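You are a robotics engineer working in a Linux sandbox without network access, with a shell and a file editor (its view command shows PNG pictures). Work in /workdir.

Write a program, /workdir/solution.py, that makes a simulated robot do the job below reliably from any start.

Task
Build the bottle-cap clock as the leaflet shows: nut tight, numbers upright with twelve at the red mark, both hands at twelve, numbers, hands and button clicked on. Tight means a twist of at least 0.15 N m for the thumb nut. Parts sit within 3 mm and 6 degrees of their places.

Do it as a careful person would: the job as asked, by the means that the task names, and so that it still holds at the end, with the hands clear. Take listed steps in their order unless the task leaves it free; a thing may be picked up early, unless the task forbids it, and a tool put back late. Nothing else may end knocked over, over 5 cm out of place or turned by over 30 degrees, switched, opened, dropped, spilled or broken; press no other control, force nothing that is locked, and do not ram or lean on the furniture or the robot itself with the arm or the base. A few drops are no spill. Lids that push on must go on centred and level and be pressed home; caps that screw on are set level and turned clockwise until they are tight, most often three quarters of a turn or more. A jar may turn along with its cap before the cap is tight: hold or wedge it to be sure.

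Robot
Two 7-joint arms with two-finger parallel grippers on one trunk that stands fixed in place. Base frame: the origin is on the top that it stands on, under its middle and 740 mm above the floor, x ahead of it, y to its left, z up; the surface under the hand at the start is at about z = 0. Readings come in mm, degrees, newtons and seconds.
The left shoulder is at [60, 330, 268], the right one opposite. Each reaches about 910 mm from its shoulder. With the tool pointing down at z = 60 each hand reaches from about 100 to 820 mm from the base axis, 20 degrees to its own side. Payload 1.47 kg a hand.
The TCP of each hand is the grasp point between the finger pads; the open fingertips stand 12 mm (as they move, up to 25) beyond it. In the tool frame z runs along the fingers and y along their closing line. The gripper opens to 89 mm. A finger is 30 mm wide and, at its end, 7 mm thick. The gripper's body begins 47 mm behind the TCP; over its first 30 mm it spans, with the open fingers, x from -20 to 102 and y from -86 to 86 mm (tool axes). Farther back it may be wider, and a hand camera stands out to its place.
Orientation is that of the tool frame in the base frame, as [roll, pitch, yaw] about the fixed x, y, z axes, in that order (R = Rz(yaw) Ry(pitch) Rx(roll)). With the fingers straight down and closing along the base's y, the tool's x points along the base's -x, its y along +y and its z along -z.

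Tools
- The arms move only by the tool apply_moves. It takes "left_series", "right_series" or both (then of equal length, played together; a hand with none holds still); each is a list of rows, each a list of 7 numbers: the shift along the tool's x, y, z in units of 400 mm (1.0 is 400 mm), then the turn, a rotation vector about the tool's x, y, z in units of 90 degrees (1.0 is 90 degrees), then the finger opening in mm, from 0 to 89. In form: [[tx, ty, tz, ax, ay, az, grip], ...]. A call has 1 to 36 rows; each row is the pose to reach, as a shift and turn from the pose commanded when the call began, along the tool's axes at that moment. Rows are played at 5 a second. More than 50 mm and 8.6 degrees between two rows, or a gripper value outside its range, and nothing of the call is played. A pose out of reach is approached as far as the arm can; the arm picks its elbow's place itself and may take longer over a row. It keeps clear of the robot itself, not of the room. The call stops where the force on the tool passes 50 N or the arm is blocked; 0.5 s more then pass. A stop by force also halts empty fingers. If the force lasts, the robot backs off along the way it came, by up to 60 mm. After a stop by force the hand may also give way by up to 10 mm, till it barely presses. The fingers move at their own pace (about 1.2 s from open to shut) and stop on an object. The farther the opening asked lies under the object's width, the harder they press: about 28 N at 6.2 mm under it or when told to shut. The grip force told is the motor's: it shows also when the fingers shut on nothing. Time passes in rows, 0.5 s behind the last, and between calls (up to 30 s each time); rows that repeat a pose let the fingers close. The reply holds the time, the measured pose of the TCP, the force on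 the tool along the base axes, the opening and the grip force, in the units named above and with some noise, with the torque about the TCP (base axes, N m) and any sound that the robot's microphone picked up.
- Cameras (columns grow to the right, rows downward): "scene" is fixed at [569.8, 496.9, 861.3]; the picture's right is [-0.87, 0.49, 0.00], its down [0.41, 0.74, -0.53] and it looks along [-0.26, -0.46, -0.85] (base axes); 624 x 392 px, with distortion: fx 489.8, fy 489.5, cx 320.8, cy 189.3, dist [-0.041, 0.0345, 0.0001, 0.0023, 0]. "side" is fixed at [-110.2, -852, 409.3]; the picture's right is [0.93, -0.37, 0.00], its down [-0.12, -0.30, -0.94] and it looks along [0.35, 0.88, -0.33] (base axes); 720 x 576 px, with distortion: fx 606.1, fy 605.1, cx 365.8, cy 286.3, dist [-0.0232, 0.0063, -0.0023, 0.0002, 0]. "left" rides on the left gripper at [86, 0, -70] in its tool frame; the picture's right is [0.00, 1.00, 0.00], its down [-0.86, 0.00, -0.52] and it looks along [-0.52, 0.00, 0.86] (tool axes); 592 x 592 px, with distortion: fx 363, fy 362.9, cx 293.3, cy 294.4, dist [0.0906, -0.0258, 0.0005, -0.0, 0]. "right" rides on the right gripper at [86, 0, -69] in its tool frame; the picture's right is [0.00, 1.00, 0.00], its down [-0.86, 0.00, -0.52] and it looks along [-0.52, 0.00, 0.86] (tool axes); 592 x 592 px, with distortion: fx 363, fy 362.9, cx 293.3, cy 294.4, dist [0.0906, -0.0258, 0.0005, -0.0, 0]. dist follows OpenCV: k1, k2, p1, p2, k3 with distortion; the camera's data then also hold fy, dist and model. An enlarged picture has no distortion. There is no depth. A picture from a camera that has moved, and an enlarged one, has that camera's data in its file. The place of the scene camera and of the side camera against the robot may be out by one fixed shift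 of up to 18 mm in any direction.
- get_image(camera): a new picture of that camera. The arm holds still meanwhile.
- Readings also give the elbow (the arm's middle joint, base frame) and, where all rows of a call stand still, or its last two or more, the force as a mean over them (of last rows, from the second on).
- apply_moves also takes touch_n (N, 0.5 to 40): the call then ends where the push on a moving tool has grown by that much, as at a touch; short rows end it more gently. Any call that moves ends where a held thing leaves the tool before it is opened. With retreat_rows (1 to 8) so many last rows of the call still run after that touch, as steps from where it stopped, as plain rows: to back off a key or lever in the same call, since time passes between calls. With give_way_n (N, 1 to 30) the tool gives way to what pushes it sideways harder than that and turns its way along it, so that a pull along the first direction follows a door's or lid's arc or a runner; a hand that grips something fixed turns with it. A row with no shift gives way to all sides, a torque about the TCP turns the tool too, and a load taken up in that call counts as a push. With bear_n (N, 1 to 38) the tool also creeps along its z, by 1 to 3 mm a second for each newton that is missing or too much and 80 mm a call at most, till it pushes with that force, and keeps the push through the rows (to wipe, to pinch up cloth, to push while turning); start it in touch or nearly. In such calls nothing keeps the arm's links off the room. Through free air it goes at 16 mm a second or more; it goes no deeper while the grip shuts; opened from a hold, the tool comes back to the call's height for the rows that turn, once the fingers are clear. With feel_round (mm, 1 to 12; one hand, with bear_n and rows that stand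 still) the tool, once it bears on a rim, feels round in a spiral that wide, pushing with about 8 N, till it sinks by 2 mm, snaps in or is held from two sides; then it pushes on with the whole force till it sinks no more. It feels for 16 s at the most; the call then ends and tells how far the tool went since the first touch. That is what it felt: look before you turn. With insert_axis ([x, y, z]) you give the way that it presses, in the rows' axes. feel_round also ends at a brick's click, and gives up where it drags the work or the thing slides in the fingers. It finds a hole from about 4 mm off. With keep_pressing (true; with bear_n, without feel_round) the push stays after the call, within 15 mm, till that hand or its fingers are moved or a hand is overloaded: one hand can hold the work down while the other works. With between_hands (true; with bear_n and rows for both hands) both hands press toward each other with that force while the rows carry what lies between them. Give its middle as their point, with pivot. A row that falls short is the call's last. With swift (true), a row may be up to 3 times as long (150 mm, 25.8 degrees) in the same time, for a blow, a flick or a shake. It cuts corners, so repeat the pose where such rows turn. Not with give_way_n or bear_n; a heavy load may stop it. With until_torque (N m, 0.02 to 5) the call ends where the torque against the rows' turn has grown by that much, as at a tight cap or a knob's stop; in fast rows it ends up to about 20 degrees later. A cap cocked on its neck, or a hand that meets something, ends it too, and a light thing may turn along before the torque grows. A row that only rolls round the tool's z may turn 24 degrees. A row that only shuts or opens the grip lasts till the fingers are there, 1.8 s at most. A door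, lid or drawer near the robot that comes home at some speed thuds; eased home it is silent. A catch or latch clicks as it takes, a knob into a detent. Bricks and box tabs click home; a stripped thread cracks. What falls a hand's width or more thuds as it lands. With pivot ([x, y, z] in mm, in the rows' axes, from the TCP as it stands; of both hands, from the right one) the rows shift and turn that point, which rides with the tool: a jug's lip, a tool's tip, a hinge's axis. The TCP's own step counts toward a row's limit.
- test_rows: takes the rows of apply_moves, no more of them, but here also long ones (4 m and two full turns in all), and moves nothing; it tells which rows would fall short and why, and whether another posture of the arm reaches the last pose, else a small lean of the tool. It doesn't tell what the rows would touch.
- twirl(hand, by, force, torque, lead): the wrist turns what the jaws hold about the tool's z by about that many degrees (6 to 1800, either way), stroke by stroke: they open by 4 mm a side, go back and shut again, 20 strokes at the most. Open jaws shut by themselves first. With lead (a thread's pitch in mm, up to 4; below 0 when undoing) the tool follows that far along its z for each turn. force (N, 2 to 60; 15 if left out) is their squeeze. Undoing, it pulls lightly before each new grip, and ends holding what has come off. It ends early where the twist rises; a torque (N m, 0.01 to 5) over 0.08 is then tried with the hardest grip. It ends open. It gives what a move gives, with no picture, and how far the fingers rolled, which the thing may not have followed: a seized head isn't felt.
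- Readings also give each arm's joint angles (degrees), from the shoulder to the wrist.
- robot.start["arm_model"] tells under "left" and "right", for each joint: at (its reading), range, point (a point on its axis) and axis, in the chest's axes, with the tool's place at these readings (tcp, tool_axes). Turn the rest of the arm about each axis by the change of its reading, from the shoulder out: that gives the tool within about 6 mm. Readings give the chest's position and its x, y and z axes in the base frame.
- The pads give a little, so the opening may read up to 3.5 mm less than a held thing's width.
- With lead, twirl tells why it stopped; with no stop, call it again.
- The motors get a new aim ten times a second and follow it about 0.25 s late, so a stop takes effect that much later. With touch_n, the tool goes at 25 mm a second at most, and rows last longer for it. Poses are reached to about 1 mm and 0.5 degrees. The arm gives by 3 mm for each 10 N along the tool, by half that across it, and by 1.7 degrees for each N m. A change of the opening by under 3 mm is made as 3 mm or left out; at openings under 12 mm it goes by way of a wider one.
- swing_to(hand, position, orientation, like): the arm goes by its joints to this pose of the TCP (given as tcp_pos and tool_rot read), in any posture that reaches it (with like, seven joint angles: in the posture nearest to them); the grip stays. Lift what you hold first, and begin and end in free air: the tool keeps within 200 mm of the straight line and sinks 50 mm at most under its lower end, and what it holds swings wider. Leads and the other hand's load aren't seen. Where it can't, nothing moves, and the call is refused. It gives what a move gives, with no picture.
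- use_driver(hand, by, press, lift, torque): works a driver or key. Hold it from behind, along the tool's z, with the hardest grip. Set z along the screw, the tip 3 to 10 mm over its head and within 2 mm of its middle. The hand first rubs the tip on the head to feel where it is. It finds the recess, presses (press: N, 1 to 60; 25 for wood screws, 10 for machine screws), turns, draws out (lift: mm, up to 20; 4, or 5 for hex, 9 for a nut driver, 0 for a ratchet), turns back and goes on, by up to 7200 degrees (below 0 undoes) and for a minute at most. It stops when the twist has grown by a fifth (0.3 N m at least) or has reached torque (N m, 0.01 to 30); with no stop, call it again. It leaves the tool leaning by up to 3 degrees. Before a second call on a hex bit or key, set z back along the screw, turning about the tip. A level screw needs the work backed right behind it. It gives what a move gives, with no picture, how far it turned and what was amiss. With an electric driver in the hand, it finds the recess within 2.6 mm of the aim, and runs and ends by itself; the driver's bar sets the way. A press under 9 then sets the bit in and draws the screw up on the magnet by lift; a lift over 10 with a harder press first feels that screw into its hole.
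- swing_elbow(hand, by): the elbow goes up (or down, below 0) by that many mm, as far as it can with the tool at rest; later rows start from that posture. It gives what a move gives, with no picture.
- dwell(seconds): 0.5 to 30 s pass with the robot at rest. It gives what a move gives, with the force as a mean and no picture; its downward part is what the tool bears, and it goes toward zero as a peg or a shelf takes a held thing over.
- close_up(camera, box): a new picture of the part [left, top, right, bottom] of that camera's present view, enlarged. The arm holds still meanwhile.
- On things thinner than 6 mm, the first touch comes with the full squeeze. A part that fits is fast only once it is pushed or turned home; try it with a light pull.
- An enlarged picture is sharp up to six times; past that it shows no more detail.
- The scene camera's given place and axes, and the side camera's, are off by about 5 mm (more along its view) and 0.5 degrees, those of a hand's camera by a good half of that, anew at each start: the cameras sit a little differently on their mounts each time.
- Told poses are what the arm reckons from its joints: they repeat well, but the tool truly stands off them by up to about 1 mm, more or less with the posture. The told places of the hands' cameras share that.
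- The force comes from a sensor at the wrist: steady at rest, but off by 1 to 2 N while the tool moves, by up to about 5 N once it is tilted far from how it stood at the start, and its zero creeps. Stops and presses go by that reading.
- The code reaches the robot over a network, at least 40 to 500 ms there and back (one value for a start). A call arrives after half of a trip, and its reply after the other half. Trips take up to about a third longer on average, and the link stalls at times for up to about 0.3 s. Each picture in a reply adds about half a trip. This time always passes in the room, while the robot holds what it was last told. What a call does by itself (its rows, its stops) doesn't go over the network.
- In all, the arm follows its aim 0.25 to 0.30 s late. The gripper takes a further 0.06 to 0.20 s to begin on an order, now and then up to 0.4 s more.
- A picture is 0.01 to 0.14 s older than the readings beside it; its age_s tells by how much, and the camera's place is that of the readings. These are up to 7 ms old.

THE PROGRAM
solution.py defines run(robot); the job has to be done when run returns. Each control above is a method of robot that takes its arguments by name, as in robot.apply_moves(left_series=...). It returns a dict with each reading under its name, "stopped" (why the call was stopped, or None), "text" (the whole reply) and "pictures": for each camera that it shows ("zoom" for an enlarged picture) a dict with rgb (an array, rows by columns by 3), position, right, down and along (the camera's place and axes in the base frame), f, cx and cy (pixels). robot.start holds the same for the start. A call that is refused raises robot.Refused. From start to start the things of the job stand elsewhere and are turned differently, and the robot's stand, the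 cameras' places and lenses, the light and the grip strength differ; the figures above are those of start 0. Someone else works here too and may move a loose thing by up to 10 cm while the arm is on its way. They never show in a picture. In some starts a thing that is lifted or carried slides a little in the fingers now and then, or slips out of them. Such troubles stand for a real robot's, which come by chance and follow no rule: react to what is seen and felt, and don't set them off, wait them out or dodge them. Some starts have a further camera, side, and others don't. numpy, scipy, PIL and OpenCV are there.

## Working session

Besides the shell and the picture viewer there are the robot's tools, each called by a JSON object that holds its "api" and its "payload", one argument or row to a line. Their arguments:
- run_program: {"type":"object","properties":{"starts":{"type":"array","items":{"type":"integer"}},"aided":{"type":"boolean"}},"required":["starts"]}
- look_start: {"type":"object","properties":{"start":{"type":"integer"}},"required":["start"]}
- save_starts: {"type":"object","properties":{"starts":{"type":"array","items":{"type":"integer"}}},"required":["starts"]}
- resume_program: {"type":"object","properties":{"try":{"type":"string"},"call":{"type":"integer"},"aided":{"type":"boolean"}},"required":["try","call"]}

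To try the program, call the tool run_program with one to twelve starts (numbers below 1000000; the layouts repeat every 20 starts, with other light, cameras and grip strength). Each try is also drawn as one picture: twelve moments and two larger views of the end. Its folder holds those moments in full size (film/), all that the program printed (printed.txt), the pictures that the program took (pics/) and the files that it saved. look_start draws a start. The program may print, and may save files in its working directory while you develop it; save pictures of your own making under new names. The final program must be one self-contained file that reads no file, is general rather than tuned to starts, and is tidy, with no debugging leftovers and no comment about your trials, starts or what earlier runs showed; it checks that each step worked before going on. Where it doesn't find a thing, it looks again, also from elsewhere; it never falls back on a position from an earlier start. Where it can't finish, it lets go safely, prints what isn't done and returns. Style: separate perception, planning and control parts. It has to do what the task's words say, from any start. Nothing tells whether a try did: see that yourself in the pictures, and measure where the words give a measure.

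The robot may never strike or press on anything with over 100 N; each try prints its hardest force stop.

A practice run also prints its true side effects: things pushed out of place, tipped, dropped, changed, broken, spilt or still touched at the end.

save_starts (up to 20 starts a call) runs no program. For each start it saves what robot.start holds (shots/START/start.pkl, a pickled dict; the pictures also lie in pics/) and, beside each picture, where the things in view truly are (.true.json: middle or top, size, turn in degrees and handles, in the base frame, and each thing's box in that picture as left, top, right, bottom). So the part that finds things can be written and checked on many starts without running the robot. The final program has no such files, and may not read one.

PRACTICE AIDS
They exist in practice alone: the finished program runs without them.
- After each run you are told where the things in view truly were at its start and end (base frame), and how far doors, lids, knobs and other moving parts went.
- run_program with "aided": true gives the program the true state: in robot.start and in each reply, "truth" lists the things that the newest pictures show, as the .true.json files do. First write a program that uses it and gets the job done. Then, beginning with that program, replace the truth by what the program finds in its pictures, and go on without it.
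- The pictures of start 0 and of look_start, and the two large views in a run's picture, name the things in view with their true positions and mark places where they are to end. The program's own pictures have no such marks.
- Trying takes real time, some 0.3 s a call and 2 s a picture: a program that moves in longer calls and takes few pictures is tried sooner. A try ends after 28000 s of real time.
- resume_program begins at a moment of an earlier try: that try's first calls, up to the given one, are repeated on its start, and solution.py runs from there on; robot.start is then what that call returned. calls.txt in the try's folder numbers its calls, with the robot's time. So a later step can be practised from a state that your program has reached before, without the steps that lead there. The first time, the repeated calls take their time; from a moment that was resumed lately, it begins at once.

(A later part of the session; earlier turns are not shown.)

View /workdir/tmp/s.png

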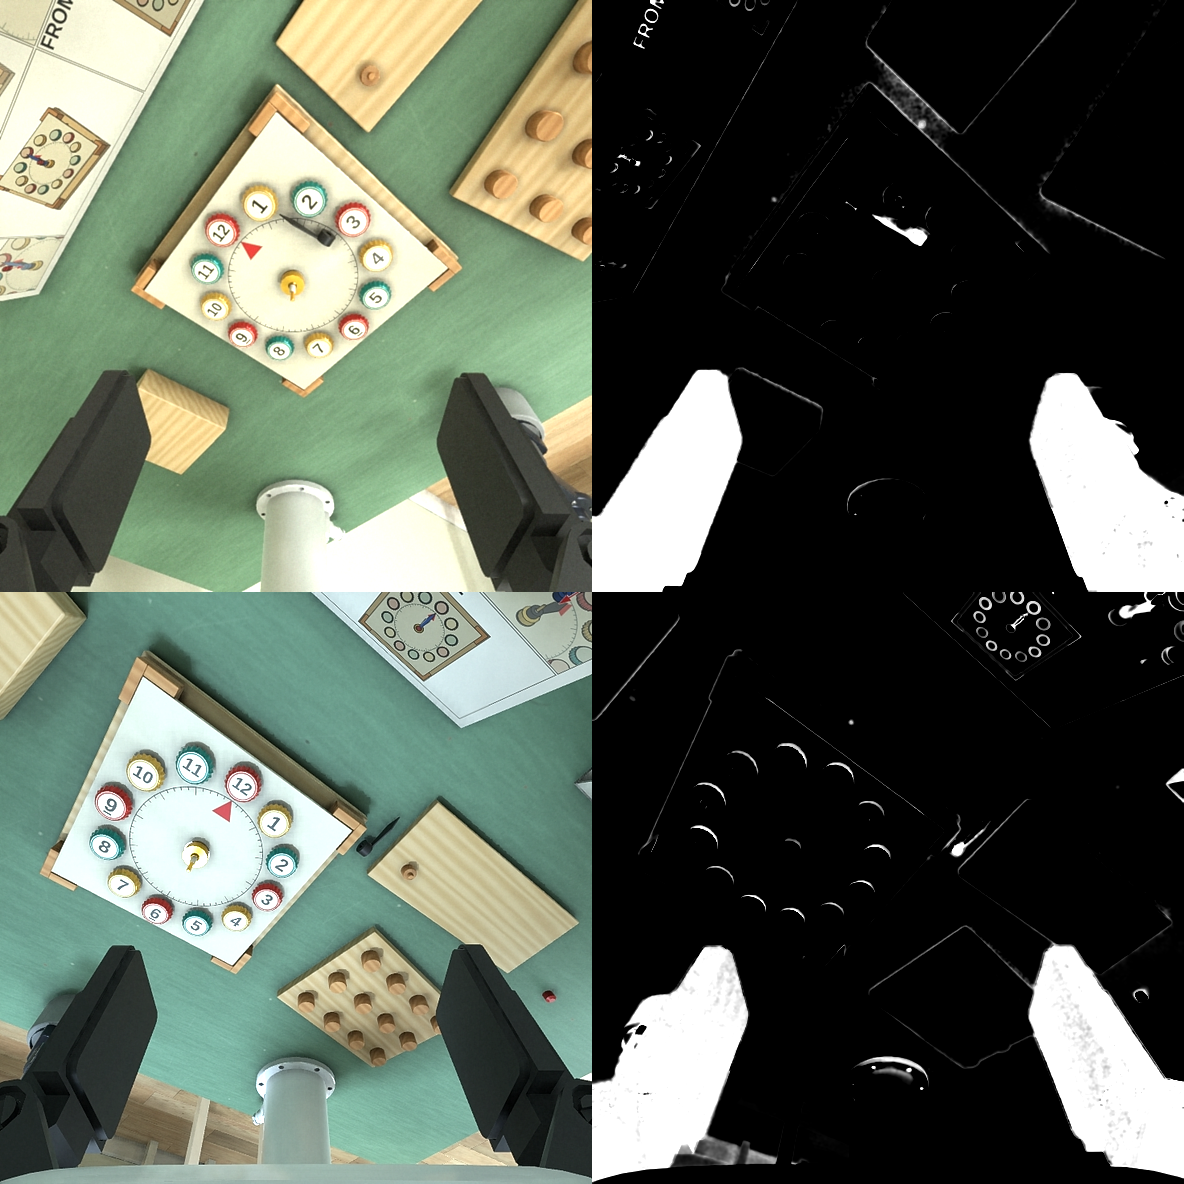

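```bash
cd /workdir && ls && wc -l src/* && cat dev/opt.json && cat dev/build.sh && ls dev
```

```text
__pycache__
dev
pics
runs
shots
solution.py
src
src_v1
src_v2
src_v3
src_v4
src_v5
src_v6
src_v7
src_v8
start0
tmp
   232 src/p0_geometry.py
   279 src/p1_kit.py
   271 src/p2_vision.py
   395 src/p3_finding.py
   533 src/p4_planning.py
   210 src/p5_control.py
   343 src/p6_looking.py
   258 src/p7_handling.py
   245 src/p8_job.py
  2766 total
{"drops":{"cap (2|5|8|11)":[0.6,0.5,1.0],"cap (4|10)":[0.25,0.6,1.0],"hour hand|minute hand|button":[0.6,0.4,1.0],"nut":[0.4,0.4,1.0]},"seed":5}
#!/bin/bash
# build.sh [dev files...]  -> solution.py
cd /workdir; cat src/p*.py "$@" > solution.py; python3 -m py_compile solution.py && wc -l solution.py
base.py
build.sh
common.py
e1.py
e2.py
e3.py
e4.py
e5.py
e6.py
ed.py
exp_press.py
exp_press2.py
exp_press3.py
exp_press4.py
exp_reach.py
exp_twist.py
exp_washer.py
f1.py
f2.py
f3.py
fall.py
log.py
m1.py
m10.py
m11.py
m2.py
m3.py
m4.py
m5.py
m6.py
m7.py
m8.py
m9.py
multi.py
opt.json
planall.py
reblob.py
renear.py
res.sh
reshaft.py
sheet.py
show.sh
sum.sh
t0.py
t1.py
t2.py
t3.py
t4.py
t5.py
t6.py
t7.py
t_col.py
t_hand.py
```

```bash
cd /workdir && cat src/p0_geometry.py src/p1_kit.py src/p2_vision.py
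```

```text
"""Builds the bottle-cap clock in the order of its leaflet.

The file has five parts: geometry, the shapes of the kit, perception, planning
and control; the job at the end ties them together. Lengths are in mm, angles
in degrees, forces in N. A pose is a 4 x 4 matrix in the base frame. In a
part's own frame z is up, the origin lies in the middle of its underside and x
points to twelve o'clock.
"""
import functools
import heapq
import itertools
import math
import re
from dataclasses import dataclass, field

import cv2
import numpy as np
from scipy import ndimage
from scipy.spatial import ConvexHull
from scipy.spatial.transform import Rotation


class Trouble(Exception):
    """A step did not work out; the message says what was seen or felt."""


class Missing(Trouble):
    """Trying again would not help."""


# ---------------------------------------------------------------------------
# Geometry
# ---------------------------------------------------------------------------

UP = np.array([0.0, 0.0, 1.0])


def frame(position=(0, 0, 0), rotation=np.eye(3)):
    pose = np.eye(4)
    pose[:3, :3] = rotation
    pose[:3, 3] = position
    return pose


def shift(x=0.0, y=0.0, z=0.0):
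    return frame((x, y, z))


def turn(x=0.0, y=0.0, z=0.0):
    """The pose that turns by the rotation vector (x, y, z)."""
    return frame(rotation=cv2.Rodrigues(np.radians([x, y, z], dtype=float))[0])


def motion(six):
    """The pose with the shift six[:3] and the rotation vector six[3:]."""
    return shift(*six[:3]) @ turn(*six[3:])


def six_of(pose):
    return np.r_[pose[:3, 3], Rotation.from_matrix(pose[:3, :3]).as_rotvec(degrees=True)]


def inverse(pose):
    return frame(-pose[:3, :3].T @ pose[:3, 3], pose[:3, :3].T)


def carry(pose, points):
    return np.asarray(points, float) @ pose[:3, :3].T + pose[:3, 3]


def place_of(pose):
    return pose[:3, 3].copy()


def yaw_of(pose):
    return math.degrees(math.atan2(pose[1, 0], pose[0, 0]))


def tilt_of(pose):
    return math.degrees(math.acos(np.clip(pose[2, 2], -1, 1)))


def level(pose):
    """The upright pose with the same place and heading."""
    return frame(place_of(pose)) @ turn(z=yaw_of(pose))


def wrap(angle, period=360.0):
    return (angle + period / 2) % period - period / 2


def length(vector):
    return float(np.linalg.norm(vector))


def unit(vectors):
    return vectors / np.maximum(np.linalg.norm(vectors, axis=-1, keepdims=True), 1e-9)


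def bearing(vector):
    return math.degrees(math.atan2(vector[1], vector[0]))


def heading(angle):
    return np.array([math.cos(math.radians(angle)), math.sin(math.radians(angle)), 0.0])


def gap_between(one, other):
    """Distance and angle between two poses."""
    six = six_of(inverse(one) @ other)
    return length(six[:3]), length(six[3:])


def axes_from(z_axis, x_hint):
    """The rotation with this z axis whose x axis is nearest to the hint."""
    z_axis = unit(np.asarray(z_axis, float))
    y_axis = np.cross(z_axis, x_hint)
    if length(y_axis) < 1e-6:
        y_axis = np.cross(z_axis, np.roll(z_axis, 1) * (1, -1, 0.5))
    y_axis = unit(y_axis)
    return np.c_[np.cross(y_axis, z_axis), y_axis, z_axis]


def pointing_down(position, yaw, lean=0.0):
    """A tool pose, fingers down, camera toward yaw; a lean lifts the camera's side."""
    return frame(position) @ turn(z=yaw) @ turn(x=180) @ turn(y=lean)


class Solid:
    """A convex body, given by its corners."""

    def __init__(self, corners):
        self.corners = np.asarray(corners, float)
        self.hull = ConvexHull(self.corners)
        self.planes = np.unique(np.round(self.hull.equations, 5), axis=0)
        self.low, self.high = self.corners.min(axis=0), self.corners.max(axis=0)

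    def moved(self, pose):
        return Solid(carry(pose, self.corners))

    def distance(self, points):
        """At most the distance of each point from the body; below 0 inside it."""
        return (points @ self.planes[:, :3].T + self.planes[:, 3]).max(axis=-1)

    def hides(self, points, eye, skin=0.05):
        """Which points are behind or inside the body, seen from the eye."""
        start = points @ self.planes[:, :3].T + self.planes[:, 3] + skin
        slope = (self.planes[:, :3] @ eye + self.planes[:, 3] + skin) - start
        crossing = -start / np.where(np.abs(slope) < 1e-9, 1e-9, slope)
        enters = np.where(slope <= -1e-9, crossing, 0).max(axis=1)
        leaves = np.where(slope > -1e-9, crossing, 1).min(axis=1)
        return np.maximum(enters, 0) < np.minimum(leaves, 1)

    def skin(self, step):
        """Points all over the surface, about step apart."""
        points = []
        for a, b, c in self.corners[self.hull.simplices]:
            count = math.ceil(2 * max(length(b - a), length(c - a), length(c - b)) / step)
            u, v = np.array([(i, j) for i in range(count + 1) for j in range(count + 1 - i)]).T / count
            points.append(a + np.outer(u, b - a) + np.outer(v, c - a))
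        points = np.vstack(points)
        points = points[np.argsort(-np.linalg.norm(points - points.mean(axis=0), axis=1))]
        return points[np.unique(np.floor(points / step), axis=0, return_index=True)[1]]

    def edge_points(self, step):
        """Rows of point, direction and the normals of the two faces that meet there."""
        normals, rows = self.hull.equations[:, :3], []
        for face, others in enumerate(self.hull.neighbors):
            for corner, other in enumerate(others):
                if other > face and normals[face] @ normals[other] < 0.99999:
                    a, b = self.corners[np.delete(self.hull.simplices[face], corner)]
                    rows += line_points(a, b, step, normals[face], normals[other])
        return rows


def line_points(a, b, step, normal, other_normal):
    count = max(1, round(length(b - a) / step))
    return [np.r_[a + (b - a) * (k + 0.5) / count, unit(b - a), normal, other_normal]
            for k in range(count)]


def circle(radius, z=0.0, count=48, centre=(0, 0)):
    angles = np.arange(count) * 2 * math.pi / count
    return np.c_[centre[0] + radius * np.cos(angles), centre[1] + radius * np.sin(angles),
                 np.full(count, float(z))]


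def box(x_range, y_range, z_range):
    return Solid(list(itertools.product(x_range, y_range, z_range)))


def turned_body(profile, count=48, centre=(0, 0)):
    """A body of revolution about z, from (radius, z) pairs."""
    return Solid(np.vstack([circle(radius, z, count, centre) for radius, z in profile]))


def prism(outline, z_range):
    return Solid([(x, y, z) for x, y in outline for z in z_range])


class Shape:
    """What a camera can see of a thing: the edges of its solids and flat marks.

    A mark is a closed outline with the normal of its face; lines are drawn
    as a thin dark stroke rather than as the border between two colours. The
    true edges lie within play of these.
    """

    def __init__(self, solids, marks=(), lines=(), step=1.0, play=0.3):
        self.solids, self.play = list(solids), play
        rows = [row for solid in solids for row in solid.edge_points(step)]
        counts = [len(rows)]
        for group in (marks, lines):
            for outline, normal in group:
                for a, b in zip(outline, np.roll(outline, -1, axis=0)):
                    rows += line_points(a, b, step, normal, normal)
            counts.append(len(rows))
        self.points, self.directions, self.normal_a, self.normal_b = np.hsplit(np.array(rows), 4)
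        index = np.arange(len(rows))
        self.sharp = (index >= counts[0]) | (np.sum(self.normal_a * self.normal_b, axis=1) < 0.8)
        self.stroke = index >= counts[1]

    def visible(self, eye):
        """Indices of the edge points in sight, and which of them are on an outline."""
        sight = unit(eye - self.points)
        facing_a = np.sum(sight * self.normal_a, axis=1)
        facing_b = np.sum(sight * self.normal_b, axis=1)
        outline = (facing_a > 0) != (facing_b > 0)
        index = np.flatnonzero(outline | (self.sharp & (np.minimum(facing_a, facing_b) > 0.15)))
        for solid in self.solids:
            index = index[~solid.hides(self.points[index], eye)]
        return index, outline[index]


# ---------------------------------------------------------------------------
# The shapes of the kit and of the hand
# ---------------------------------------------------------------------------

CRADLE_FLOOR, CRADLE_SEAT = 12.0, 28.0
DIAL_FACE, PEG_TOP, PEG_CIRCLE = 5.0, 14.0, 82.0
RISER_TOP, STRIP_TOP, TRAY_TOP = 35.0, 10.0, 12.0
CAP_TOP, LABEL_RADIUS = 6.7, 10.8

# The outlines of the digits on the caps: right and up in tenths of a mm.
DIGITS = {
    "0": "-1,72 -19,68 -27,63 -34,55 -42,35 -44,2 -41,-26 -32,-45 -27,-51 -17,-56 -6,-59 4,-59 20,-54 28,-48 33,-40 "
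         "38,-29 42,-15 43,18 39,39 36,48 30,58 18,68 / -4,52 3,52 11,47 15,39 18,23 18,-11 15,-27 10,-36 1,-40 -8,-38 "
         "-14,-32 -18,-21 -19,-7 -19,20 -17,39 -13,46 -9,50",
    "1": "-8,69 -39,48 -39,30 -12,47 -9,46 -9,-37 -11,-38 -39,-38 -40,-55 -37,-57 45,-57 44,-38 17,-38 16,-37 16,68",
    "2": "-26,64 -32,59 -39,50 -43,39 -43,34 -20,33 -17,41 -13,47 -7,49 1,49 6,48 12,44 15,37 15,30 8,18 -22,-9 "
         "-38,-27 -45,-39 -45,-56 41,-57 41,-37 -15,-36 -11,-28 24,2 34,14 39,29 39,40 36,51 27,62 12,68 -10,69",
    "3": "-9,69 -20,67 -31,61 -40,51 -45,37 -21,34 -17,44 -13,48 -5,51 5,49 11,44 14,38 14,30 12,25 4,19 -15,16 -15,-2 "
         "3,-3 11,-7 17,-15 16,-27 13,-31 8,-35 -7,-37 -17,-32 -23,-20 -46,-22 -47,-24 -41,-39 -30,-50 -15,-56 5,-57 "
         "16,-55 27,-50 34,-44 39,-36 41,-26 41,-17 39,-8 29,2 14,8 26,13 33,20 38,30 38,41 36,49 32,56 23,64 9,69",
    "4": "5,69 -48,-11 -49,-29 -48,-31 7,-31 9,-33 9,-56 31,-57 33,-31 47,-31 49,-30 49,-13 33,-12 32,-11 32,68 / 8,44 "
         "8,-11 -27,-12 -28,-10",
    "5": "-38,69 -42,0 -19,0 -8,7 5,7 9,5 15,0 18,-7 19,-17 17,-25 14,-30 4,-37 -7,-37 -13,-35 -18,-31 -22,-23 -45,-24 "
         "-43,-35 -39,-42 -33,-48 -19,-55 -9,-57 4,-57 19,-53 27,-49 34,-42 41,-30 43,-19 43,-8 41,3 37,11 32,18 27,22 "
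         "16,26 -2,27 -17,21 -16,50 -14,51 36,51 36,68",
    "6": "0,69 -11,68 -20,64 -28,59 -34,51 -39,41 -43,27 -44,-6 -40,-27 -31,-43 -24,-50 -16,-54 -5,-57 6,-57 15,-55 "
         "24,-51 33,-43 40,-28 41,-9 39,1 35,9 29,16 22,21 11,23 -3,23 -11,19 -19,12 -21,13 -20,27 -17,37 -13,43 -6,49 "
         "-2,51 6,50 12,45 17,38 38,42 33,54 25,63 13,68 / -3,6 4,5 11,1 15,-4 17,-11 17,-21 14,-30 10,-35 3,-38 "
         "-4,-38 -11,-34 -16,-27 -19,-18 -19,-9 -15,-1 -10,4",
    "7": "-43,69 -43,49 18,48 -3,15 -14,-5 -21,-24 -24,-39 -25,-56 -1,-57 3,-29 10,-8 22,17 42,49 42,68",
    "8": "-16,68 -26,64 -32,60 -38,54 -42,44 -42,33 -39,23 -32,15 -22,9 -34,3 -41,-5 -45,-16 -44,-31 -38,-43 -27,-52 "
         "-9,-57 12,-56 23,-53 30,-48 36,-42 41,-33 43,-17 38,-4 31,3 19,9 29,15 37,24 39,33 39,43 33,56 27,62 21,65 "
         "5,69 / -11,-1 -5,1 4,0 10,-2 15,-7 17,-14 17,-25 15,-32 11,-37 3,-40 -5,-40 -13,-37 -17,-33 -20,-25 -20,-12 "
         "-16,-5 / -9,51 4,52 12,46 15,39 15,31 13,24 9,20 3,18 -6,18 -11,20 -15,24 -17,29 -17,41 -15,47",
    "9": "-9,69 -27,63 -34,58 -40,50 -45,33 -43,12 -38,2 -33,-4 -28,-8 -18,-12 -1,-12 8,-8 17,-1 17,-10 15,-23 10,-31 "
         "5,-36 -1,-38 -7,-38 -13,-36 -17,-32 -21,-25 -39,-27 -42,-29 -37,-42 -29,-51 -16,-56 1,-57 9,-55 19,-51 "
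         "27,-44 32,-37 37,-25 40,-12 41,21 36,45 26,59 19,65 11,68 / -5,51 1,50 8,47 14,39 16,31 16,21 13,13 7,7 -1,5 "
         "-8,6 -13,9 -18,16 -20,23 -20,33 -17,43 -11,49",
}


@dataclass
class Patch:
    """Points of a thing, all at one height, that show a paint; with a weight below 0, that don't."""
    paint: str
    z: float
    points: np.ndarray
    weight: float = 1.0


@dataclass(eq=False)
class Thing:
    """Something on the table.

    The pattern is how a large thing looks from above, and the front is what
    tells its four quarter turns apart. Posts stand on it, mostly out of sight.
    """
    name: str
    shape: Shape
    pattern: tuple = ()
    front: tuple = ()
    posts: tuple = ()

    @property
    def corners(self):
        return np.vstack([solid.corners for solid in self.shape.solids])

    @property
    def middle(self):
        return (self.corners.min(axis=0) + self.corners.max(axis=0)) / 2

    @property
    def size(self):
        return float(np.ptp(self.corners, axis=0).max())


@dataclass(eq=False)
class Grip:
    """A way to hold a part.

    Each hold is a frame on the part whose y axis is a line along which the
    fingers can close; they then stand width apart and may touch the part
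    between the two heights of the band. A makeshift grip has a cost. For a
    thin part the fingertips go up to graze mm lower than is clear, or until
    they touch; only their corners get hold of a flat one on a bare top.
    """
    width: float
    band: tuple
    holds: list
    cost: float = 0.0
    graze: float = 0.0
    by_corners: bool = False


@dataclass(eq=False)
class Part(Thing):
    """A thing that the robot handles, by the first of its grips where it can.

    After a turn by period about z it looks the same. The first of its solids,
    as many as painted says, have its paint. Let go at a tilt under topple, it
    falls upright. A cap also has a number and a label.
    """
    paint: str = ""
    grips: tuple = ()
    period: float = 360.0
    painted: int = 1
    topple: float = 35.0
    number: int = 0
    label: Shape = None

    @property
    def width(self):
        return self.grips[0].width

    def turned_over(self, pose):
        """The pose with the part's main body in the same place, but upside down."""
        middle = frame(self.shape.solids[0].corners.mean(axis=0))
        return pose @ middle @ turn(x=180) @ inverse(middle)


def turns(step, first=0.0):
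    return [turn(z=angle) for angle in np.arange(first, 360, step)]


def peg_place(hour):
    return PEG_CIRCLE * heading(-30 * hour)


def area(half_x, half_y, centres=((0, 0),), step=4.0):
    """Points that fill a rectangle about each of the centres."""
    xs, ys = (np.linspace(-half, half, round(2 * half / step) + 1) for half in (half_x, half_y))
    return np.array([(centre[0] + x, centre[1] + y) for centre in centres for x in xs for y in ys])


def border(half_x, half_y):
    """Points in a narrow band just outside a rectangle."""
    points = area(half_x + 12, half_y + 12)
    return points[np.any(np.abs(points) > (half_x + 2, half_y + 2), axis=1)]


def cradle_shape():
    solids = [box((-118, 118), (-118, 118), (0, CRADLE_FLOOR)), box((-34.4, -29.2), (-34.4, 34.4), (12, 16.6))]
    for side in (1, -1):
        solids += [box((-29.2, 34.4), (side * 29.2, side * 34.4), (12, 16.6)),
                   box((29.2, 34.4), (side * 13.3, side * 29.2), (12, 16.6))]
        for end in (1, -1):
            solids += [box((end * 80.3, end * 115.6), (side * 80.3, side * 115.6), (12, CRADLE_SEAT)),
                       box((end * 80.3, end * 115.6), (side * 106.3, side * 115.6), (CRADLE_SEAT, 31.2)),
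< truncated lines 383-465 >
...-UP)]),
              paint="red", grips=[Grip(13, (0, 9), turns(15))], period=30)
HANDS = (HOUR_HAND, MINUTE_HAND)


@dataclass
class Seat:
    """Where a part ends, as the height of its underside above that of the cradle or the board.

    It begins to enter mouth mm higher, and can be let go from slack mm higher
    on. The fingers bring it no lower than drop mm above its seat, and with a
    push of so many N at most.
    """
    height: float
    mouth: float
    slack: float
    drop: float = 0.0
    push: float = 3.5


SEATS = {MOVEMENT: Seat(CRADLE_FLOOR, 5, 2.4), DIAL: Seat(CRADLE_SEAT, 42, 2), WASHER: Seat(DIAL_FACE, 37, 14, 4),
         NUT: Seat(6.6, 35.5, 7.5), HOUR_HAND: Seat(18.4, 24, 8.4, push=6), MINUTE_HAND: Seat(28.6, 13.7, 9.7, push=6),
         BUTTON: Seat(38, 4.5, 2.5), **{cap: Seat(9.2, 5, 2.5) for cap in CAPS}}

PAD_HALF_WIDTH = 15.0


def fingertip(opening):
    """How far the fingertips stand beyond the TCP; they swing on links of 55 mm."""
    return math.sqrt(55 ** 2 - (opening / 2 - 9) ** 2) - 29.75


def finger_solids(opening, tip=None):
    tip = fingertip(opening) if tip is None else tip
    solids = []
    for side in (1, -1):
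        sections = [((-16, 16), (0, 7), (0, 42))], [((-9, 9), (3, 13), (9,)), ((-13, 13), (3, 36), (52, 70))]
        for group in sections:
            solids.append(Solid([(x, side * (opening / 2 + y), tip - z)
                                 for section in group for x, y, z in itertools.product(*section)]))
    return solids


def body_solids(opening):
    span = max(55, opening / 2 + 42)
    return [box((-20, 20), (-span, span), (-77, -47)), box((20, 102), (-35, 35), (-100, -47)),
            box((-55, 45), (-52, 52), (-150, -77)), turned_body([(45, -280), (45, -150)], 12)]


# ---------------------------------------------------------------------------
# Perception: pictures, colours and the fitting of shapes to edges
# ---------------------------------------------------------------------------

TABLE_TINT = np.array([-0.23, -0.19])
HOUSING_SLOPE = 0.72  # Below this slope of its rays a camera may see its own gripper.

# For each paint: log(red / green), log(blue / green), brightness and, where it
# matters, the sum of both logs; each as the corners of a trapezoid of membership.
ANY = (-1e4, -1e3, 1e3, 1e4)
PAINTS = {
    "table": ((-0.6, -0.45, -0.16, -0.08), (-0.7, -0.5, -0.05, 0.05), ANY),
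    "wood": ((0.04, 0.10, 0.45, 0.6), (-0.85, -0.7, -0.18, -0.1), ANY),
    "orange": ((0.19, 0.27, 0.5, 0.65), (-0.85, -0.7, -0.3, -0.2), ANY),
    "pale": ((-0.14, -0.08, 0.06, 0.12), (-0.3, -0.22, 0.15, 0.25), (70, 100, 300, 301)),
    "black": ((-0.19, -0.12, 0.14, 0.24), (-0.3, -0.14, 0.2, 0.3), (-2, -1, 80, 110)),
    "steel": ((-0.16, -0.1, 0.05, 0.1), (-0.16, -0.08, 0.3, 0.4), (35, 55, 300, 301)),
    "red": ((0.45, 0.7, 9, 10), (-0.6, -0.4, 0.3, 0.4), ANY),
    "blue": ((-10, -9, -0.15, -0.02), (0.1, 0.3, 9, 10), ANY),
    "yellow": ((-0.14, -0.04, 0.5, 0.7), ANY, ANY, (-10, -9, -0.42, -0.3)),
    "label": ((-0.12, -0.06, 0.07, 0.12), (-0.28, -0.2, 0.2, 0.3)),
    "teal": ((-10, -9, -0.6, -0.42), (-0.5, -0.4, 0.05, 0.15), ANY),
}
COLOURLESS = ("black", "steel", "label")


def log_tint(rgb):
    logs = np.log(rgb + 4)
    return logs[..., [0, 2]] - logs[..., 1:2]


@dataclass
class Lens:
    """What has been learnt about one hand's camera."""
    offset: np.ndarray = field(default_factory=lambda: np.eye(4))
    cast: np.ndarray = field(default_factory=lambda: np.zeros(2))

    def learn_cast(self, view):
        tint = log_tint(view.smooth)[(view.paint("table") > 0.5) & view.clear]
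        if len(tint) > 5000:
            self.cast = np.median(tint, axis=0) - TABLE_TINT


class View:
    """An undistorted picture of a hand's camera, and the fingers that stand in it."""

    def __init__(self, picture, lens, tool, fingers):
        self.rgb = picture["rgb"].astype(np.float32)
        self.smooth = cv2.GaussianBlur(self.rgb, (0, 0), 1.0)
        self.focal, self.centre = picture["f"], np.array([picture["cx"], picture["cy"]])
        self.told = told_pose(picture)
        self.lens, self.tool, self.fingers = lens, tool, fingers
        self.size = np.array(self.rgb.shape[1::-1])
        self.clear = ~self.cover(fingers, tool, grow=6)
        self.clear[max(0, round(self.centre[1] + HOUSING_SLOPE * self.focal)):] = False
        self._paints = {}

    @property
    def pose(self):
        return self.told @ self.lens.offset

    def pixels_of(self, in_camera):
        return in_camera[..., :2] / np.maximum(in_camera[..., 2:], 1.0) * self.focal + self.centre

    def project(self, points):
        return self.pixels_of(carry(inverse(self.pose), points))

    def rays(self, pixels):
        flat = (np.asarray(pixels, float) - self.centre) / self.focal
        return unit(np.concatenate([flat, np.ones_like(flat[..., :1])], axis=-1)) @ self.pose[:3, :3].T

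    def at_height(self, pixels, z):
        eye, rays = place_of(self.pose), self.rays(pixels)
        return eye + rays * (z - eye[2]) / rays[..., 2:]

    def scale(self, point):
        """Pixels for each mm at this point."""
        return self.focal / max(carry(inverse(self.pose), point)[2], 1.0)

    def contains(self, pixels, border=0):
        return np.all((pixels >= border) & (pixels <= self.size - 1 - border), axis=-1)

    def cover(self, solids, pose=np.eye(4), grow=0):
        """The pixels that these solids take up."""
        mask = np.zeros(self.size[::-1], np.uint8)
        for solid in solids:
            pixels = np.clip(self.project(carry(pose, solid.corners)), -3e4, 3e4)
            outline = cv2.convexHull(np.round(pixels).astype(np.int32))
            cv2.fillConvexPoly(mask, outline, 1)
            if grow:
                cv2.polylines(mask, [outline], True, 1, 2 * int(grow))
        return mask > 0

    def paint(self, name):
        """How well each pixel matches a paint, from 0 to 1; glare washes out both a tint and the camera's cast."""
        if name not in self._paints:
            glare = np.interp(self.smooth[..., :2].min(axis=2, keepdims=True), (235, 250), (0, 1))
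            tint = (log_tint(self.smooth) - self.lens.cast * (1 - glare)) * (1 + 0.9 * glare)
            channels = tint[..., 0], tint[..., 1], self.smooth[..., 1], tint.sum(axis=2)
            fits = [np.interp(channel, corners, (0, 1, 1, 0))
                    for channel, corners in zip(channels, PAINTS[name])]
            member = np.prod(fits, axis=0).astype(np.float32)
            self._paints[name] = self.without_backdrop(member) if name == "steel" else member
        return self._paints[name]

    def slopes(self):
        """How fast the colour changes at each pixel."""
        return np.sqrt(np.square(np.gradient(np.log(self.smooth + 20), axis=(0, 1))).sum(axis=(0, 3)))

    def without_backdrop(self, member):
        """Takes from a paint the wide, even areas that share it, such as the board or a paper."""
        labels = ndimage.label((member > 0.3) & (self.slopes() < 0.035))[0]
        scale = self.scale(self.at_height(self.size / 2, 20))
        backdrop = (labels > 0) & (np.bincount(labels.ravel())[labels] > 700 * scale ** 2)
        member = member * ~ndimage.binary_dilation(backdrop, iterations=2)
        return ndimage.grey_opening(member, max(3, round(2.5 * scale)))


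def told_pose(picture):
    axes = np.c_[picture["right"], picture["down"], picture["along"]]
    return frame(picture["position"], Rotation.from_matrix(axes).as_matrix())


def sample(image, pixels, outside=0.0):
    """Bilinear values of an image at a two-dimensional array of pixels."""
    pixels = np.clip(pixels, -1e4, 1e4).astype(np.float32)
    return cv2.remap(image, pixels[..., 0], pixels[..., 1], cv2.INTER_LINEAR,
                     borderMode=cv2.BORDER_CONSTANT, borderValue=outside)


@dataclass
class Edges:
    """Edge points of a shape in one view, and where the picture has them."""
    view: View
    points: np.ndarray
    normals: np.ndarray
    targets: np.ndarray
    weights: np.ndarray
    scale: float

    def misses(self, to_camera):
        """How far each point lies off its edge, in mm."""
        pixels = self.view.pixels_of(carry(to_camera, self.points))
        return np.sum((pixels - self.targets) * self.normals, axis=1) / self.scale


def edges_in_sight(view, shape, pose, others, outline_only):
    """The shape's edge points that the view can show, with their pixels and outward normals."""
    eye = place_of(view.pose)
    index, outline = shape.visible(carry(inverse(pose), eye))
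    if outline_only:
        index = index[outline]
    for solids, where in ((view.fingers, view.tool), (others, np.eye(4))):
        for solid in solids:
            points = carry(inverse(where) @ pose, shape.points[index])
            index = index[~solid.hides(points, carry(inverse(where), eye), skin=0.0)]
    index = index[view.contains(view.project(carry(pose, shape.points[index])), border=4)]
    points = shape.points[index]
    pixels = view.project(carry(pose, points))
    along = unit(view.project(carry(pose, points + 0.1 * shape.directions[index])) - pixels)
    normals = along[:, ::-1] * (1, -1)
    outside = points + 0.1 * (shape.normal_a[index] + shape.normal_b[index])
    outward = np.sum((view.project(carry(pose, outside)) - pixels) * normals, axis=1)
    return index, pixels, normals * np.where(outward < 0, -1, 1)[:, None]


def match_edges(view, shape, pose, reach, paint=None, others=()):
    """Looks for each edge point within reach (mm) of where the pose puts it.

    With a paint only the outline counts, and only where that paint ends.
    """
    index, pixels, normals = edges_in_sight(view, shape, pose, others, paint is not None)
    scale = view.scale(place_of(pose))
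    if len(index) == 0:
        return Edges(view, np.zeros((0, 3)), normals, pixels, np.zeros(0), scale)
    span = max(reach * scale, 2.5)
    steps = np.arange(-math.ceil(span) - 3, math.ceil(span) + 4)
    across = pixels[:, None] + steps[None, :, None] * normals[:, None]
    along = (normals[:, ::-1] * (1, -1))[:, None]
    colours = np.mean([sample(view.smooth, across + k * along) for k in (-1.5, 0, 1.5)], axis=0)
    sharpness = np.linalg.norm(np.gradient(colours, axis=1), axis=2)
    if paint is None:
        logs = np.log(colours + 20)
        cues = np.dstack([0.5 * logs[..., 1], logs[..., 0] - logs[..., 1], logs[..., 2] - logs[..., 1]])
        strength = np.linalg.norm(np.gradient(cues, axis=1), axis=2) / 0.03
        dip = np.maximum(np.gradient(np.gradient(colours[..., 1], axis=1), axis=1), 0)
        stroke = shape.stroke[index]
        strength[stroke], sharpness[stroke] = dip[stroke] / 3, dip[stroke]
    else:
        member = np.mean([sample(view.paint(paint), across + k * along) for k in (-1.5, 0, 1.5)], axis=0)
        strength = np.maximum(-ndimage.gaussian_filter1d(member, 1.5, axis=1, order=1), 0) / 0.08
    strength *= view.contains(across, border=2)
    peaks = (strength >= np.roll(strength, 1, axis=1)) & (strength >= np.roll(strength, -1, axis=1))
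    merit = np.sqrt(strength) * peaks * np.exp(-(steps / span) ** 2) * (np.abs(steps) <= span)
    best = np.clip(merit.argmax(axis=1), 3, len(steps) - 4)
    rows = np.arange(len(index))
    weights = np.clip(strength[rows, best] - 0.2, 0, 1) * (merit.max(axis=1) > 0)
    near = best[:, None] + np.arange(-2, 3)
    best = near[rows, sharpness[rows[:, None], near].argmax(axis=1)]
    before, peak, after = (sharpness[rows, best + k] for k in (-1, 0, 1))
    fraction = np.clip(0.5 * (after - before) / np.maximum(2 * peak - before - after, 1e-6), -0.5, 0.5)
    targets = pixels + (steps[best] + fraction)[:, None] * normals
    return Edges(view, shape.points[index], normals, targets, weights, scale)


def adjust(matches, to_camera, values, spread, tolerance):
    """Robust least squares of the edge misses; spread is each value's prior, 0 to hold it."""
    free = np.flatnonzero(spread)
    values = values.copy()
    trust = np.concatenate([m.weights * 25 / max(m.weights.sum(), 25) for m in matches]) / 0.1 ** 2

    def misses(trial):
        return np.concatenate([m.misses(to_camera(trial, m.view)) for m in matches])

    for _ in range(4):
        now = misses(values)
        slopes = np.array([(misses(values + 1e-3 * np.eye(len(values))[k]) - now) / 1e-3 for k in free])
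        weighted = slopes * trust / (1 + (now / tolerance) ** 2) ** 2
        prior = 1 / spread[free] ** 2
        values[free] -= np.linalg.solve(weighted @ slopes.T + np.diag(prior),
                                        weighted @ now + prior * values[free])
    return values


def agreement(views, shape, pose, paint=None, others=()):
    """The share of the shape's edges that the views show in their place."""
    found = total = 0
    for view in views:
        edges = match_edges(view, shape, pose, 2 * shape.play, paint, others)
        close = np.abs(edges.misses(inverse(view.pose) @ pose)) < max(shape.play, 1.5 / edges.scale)
        found += np.sum(close & (edges.weights > 0.1))
        total += len(close)
    return found / max(total, 12)


def fit(views, shape, guess, spread, reaches, paint=None, others=(), start=None):
    """The pose near the guess at which the shape's edges meet those of the views."""
    spread = np.array(spread, float)
    values = np.zeros(6) if start is None else six_of(inverse(guess) @ start)
    for reach in reaches:
        matches = [match_edges(view, shape, guess @ motion(values), reach, paint, others) for view in views]
        values = adjust(matches, lambda trial, view: inverse(view.pose) @ guess @ motion(trial),
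                        values, spread, max(0.5 * reach, 1.0 / matches[0].scale))
    return guess @ motion(values)


def calibrate(views, shape, guess, own_poses, others):
    """Fits the views' lens and the pose of a shape that each view shows at its own pose; returns the pose.

    A view that the shape fits badly is left out, and fitted anew once the lens is known better.
    """
    lens = views[0].lens
    spread = np.array([8, 8, 0, 0.2, 0.2, 3, 4, 4, 4, 0.5, 0.5, 0.5])
    values = np.r_[np.zeros(6), six_of(lens.offset)]

    def to_camera(trial, view):
        return inverse(view.told @ motion(trial[6:])) @ guess @ motion(trial[:6])

    for _ in range(3):
        shares = [agreement([view], shape, pose, None, others) for view, pose in zip(views, own_poses)]
        matches = [match_edges(view, shape, pose, 0.6, None, others)
                   for view, pose, share in zip(views, own_poses, shares) if share > max(shares) - 0.2]
        for tolerance in (10, 3, 1, 0.5):
            values = adjust(matches, to_camera, values, spread, tolerance)
        lens.offset, pose = motion(values[6:]), guess @ motion(values[:6])
        if len(matches) == len(views):
            break
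        own_poses = [fit([view], shape, pose, (3, 3, 3, 0.5, 0.5, 1), (3.5, 2.5, 1.5, 1, 0.6), None, others) for view in views]
    return pose
```

```bash
cd /workdir && sed -n 148,236p src/p1_kit.py
```

```text
        for end in (1, -1):
            solids += [box((end * 80.3, end * 115.6), (side * 80.3, side * 115.6), (12, CRADLE_SEAT)),
                       box((end * 80.3, end * 115.6), (side * 106.3, side * 115.6), (CRADLE_SEAT, 31.2)),
                       box((end * 106.3, end * 115.6), (side * 80.3, side * 106.3), (CRADLE_SEAT, 31.2))]
    screws = [(circle(4.05, 12.2, 16, centre), UP) for centre in itertools.product((-55, 55), (-100, 100))]
    return Shape(solids, screws, step=3)


def dial_shape():
    pegs = [turned_body([(12.9, DIAL_FACE), (12.9, 12.4), (11.4, PEG_TOP)], 24, peg[:2]) for peg in PEGS]
    return Shape([box((-105, 105), (-105, 105), (0, DIAL_FACE))] + pegs,
                 marks=[(circle(4.75, DIAL_FACE, 16), UP), (RED_MARK, UP)],
                 lines=[(circle(62.9, DIAL_FACE, 96), UP)], step=4)


def shaft_solids():
    return [turned_body([(4.0, 16), (4.0, 33.5), (3.0, 35)], 24), turned_body([(2.8, 35), (2.8, 44.3), (2.0, 45.3)], 24),
            turned_body([(1.75, 45.3), (1.75, 56.6), (1.0, 58)], 24)]


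def bored(solids, radius, height, step=1.0):
    """The shape of solids with a hole along z through them."""
    return Shape(solids, [(circle(radius, height, 24), UP), (circle(radius, 0, 24), -UP)], step=step)


def hand_shape(reach, root, belly, bore):
    blade = [(6.5, root), (0.7 * reach, belly), (reach, 0), (0.7 * reach, -belly), (6.5, -root)]
    return bored([turned_body([(7.5, 0), (7.5, 9)], 24), prism(blade, (0.2, 1.4))], bore, 9)


def number_outlines(number):
    """The printed number as closed outlines in the cap's frame."""
    scale, middles = (1.004, [(0, 0)]) if number < 10 else (0.79, [(-4.13, 0.15), (3.97, 0.15)])
    outlines = [np.array([pair.split(",") for pair in outline.split()], float) * scale / 10 + middle
                for digit, middle in zip(str(number), middles) for outline in DIGITS[digit].split("/")]
    if number in (6, 9):
        outlines.append(np.array([(-3.5, -8.5), (3.5, -8.5), (3.5, -7.2), (-3.5, -7.2)]))
    return [np.c_[outline[:, 1], -outline[:, 0], np.full(len(outline), CAP_TOP)] for outline in outlines]


def cap_part(number):
    marks = number_outlines(number) + [circle(LABEL_RADIUS, CAP_TOP)]
    return Part(f"cap {number}", Shape([turned_body([(15.7, 0), (13.6, 5.2), (12.4, CAP_TOP)], 24)]),
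                paint=("red", "yellow", "teal")[number % 3], grips=[Grip(31.4, (0, 4.5), turns(15), graze=1.0)],
                topple=67, number=number, label=Shape([], [(mark, UP) for mark in marks]))


PEGS = [peg_place(hour) for hour in range(12)]
RED_MARK = np.array([(63.0, 0, DIAL_FACE), (44.1, 9.4, DIAL_FACE), (44.1, -9.4, DIAL_FACE)])
TRAY_PLACES = [np.array([x, y, 23.0]) for x in (-52, 0, 52) for y in (-78, -26, 26, 78)]

CRADLE = Thing("cradle", cradle_shape(), (
    Patch("wood", 12, area(112, 112)), Patch("wood", 12, border(118, 118), -1),
    Patch("orange", 28, area(12, 12, list(itertools.product((-98, 98), repeat=2))), 0.5),
    Patch("orange", 12, area(12, 12, ((98, 0), (-98, 0), (0, 98), (0, -98))), -0.5)),
    (Patch("orange", 16.6, area(0, 8, [(-31.8, 0)])), Patch("orange", 14, area(0, 8, [(31.8, 0)]), -1)))
STRIP = Thing("strip", Shape([box((-120, 120), (-50, 50), (0, STRIP_TOP))], step=3), (
    Patch("wood", STRIP_TOP, area(116, 46)), Patch("wood", STRIP_TOP, border(120, 50), -1)))
TRAY = Thing("tray", Shape([box((-80, 80), (-104, 104), (0, TRAY_TOP))], step=3), (
    Patch("wood", 30, area(6, 6, TRAY_PLACES), -1), Patch("wood", TRAY_TOP, area(76, 100), 1),
    Patch("wood", TRAY_TOP, border(80, 104), -1)),
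    posts=tuple(turned_body([(11, TRAY_TOP), (11, 27), (10, 28)], 24, place[:2]) for place in TRAY_PLACES))
POSTS = Shape([*TRAY.shape.solids, *TRAY.posts], step=1.5)
SHAFT = Shape(shaft_solids())
HANGER = Shape([box((27.8, 51.8), (-9.7, 9.7), (0, 2))], play=0.6)
RISER = turned_body([(100, 0), (100, RISER_TOP)], 16)

DIAL = Part("board", dial_shape(), (
    Patch("pale", DIAL_FACE, area(100, 100)), Patch("pale", DIAL_FACE, border(105, 105), -0.7),
    Patch("wood", PEG_TOP, area(6, 6, PEGS))),
    (Patch("red", DIAL_FACE, area(4, 4, [(49, 0)])),),
    grips=[Grip(25.8, (DIAL_FACE, 12.4), [frame(peg) @ turn(z=side + bearing(peg)) for peg in PEGS for side in (90, -90)])])
MOVEMENT = Part("movement", Shape([box((-27.8, 27.8), (-27.8, 27.8), (0, 15.8)), *HANGER.solids, *SHAFT.solids],
                                  step=1.5, play=0.6),
                paint="black", grips=[Grip(56, (5.5, 16), turns(90)), Grip(8, (22, 33), turns(15), 2.0)])
WASHER = Part("washer", bored([turned_body([(12, 0), (12, 1.6)])], 4.4, 1.6),
              paint="steel", period=30,
              grips=[Grip(24, (-1, 1.6), turns(15)), Grip(24, (0, 1.6), turns(15), graze=4.0, by_corners=True)])
NUT = Part("nut", bored([turned_body([(11.5, 0), (11.5, 9)], 12)], 4.3, 9),
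           paint="yellow", grips=[Grip(22.2, (0, 9), turns(30, 15))], period=30, topple=55)
CAPS = [cap_part(number) for number in (12, 3, 6, 9, 1, 4, 7, 10, 2, 5, 8, 11)]
HOUR_HAND = Part("hour hand", hand_shape(46, 3.05, 6.0, 2.9),
                 paint="black", grips=[Grip(15, (0, 9), turns(15))], painted=2)
MINUTE_HAND = Part("minute hand", hand_shape(64, 3.0, 3.9, 1.85),
                   paint="blue", grips=[Grip(15, (0, 9), turns(15))], painted=2)
BUTTON = Part("button", Shape([turned_body([(6.5, 0), (6.5, 9), (3.5, 11.5)], 24)], [(circle(1.85, 0, 24), -UP)]),
              paint="red", grips=[Grip(13, (0, 9), turns(15))], period=30)
HANDS = (HOUR_HAND, MINUTE_HAND)
```

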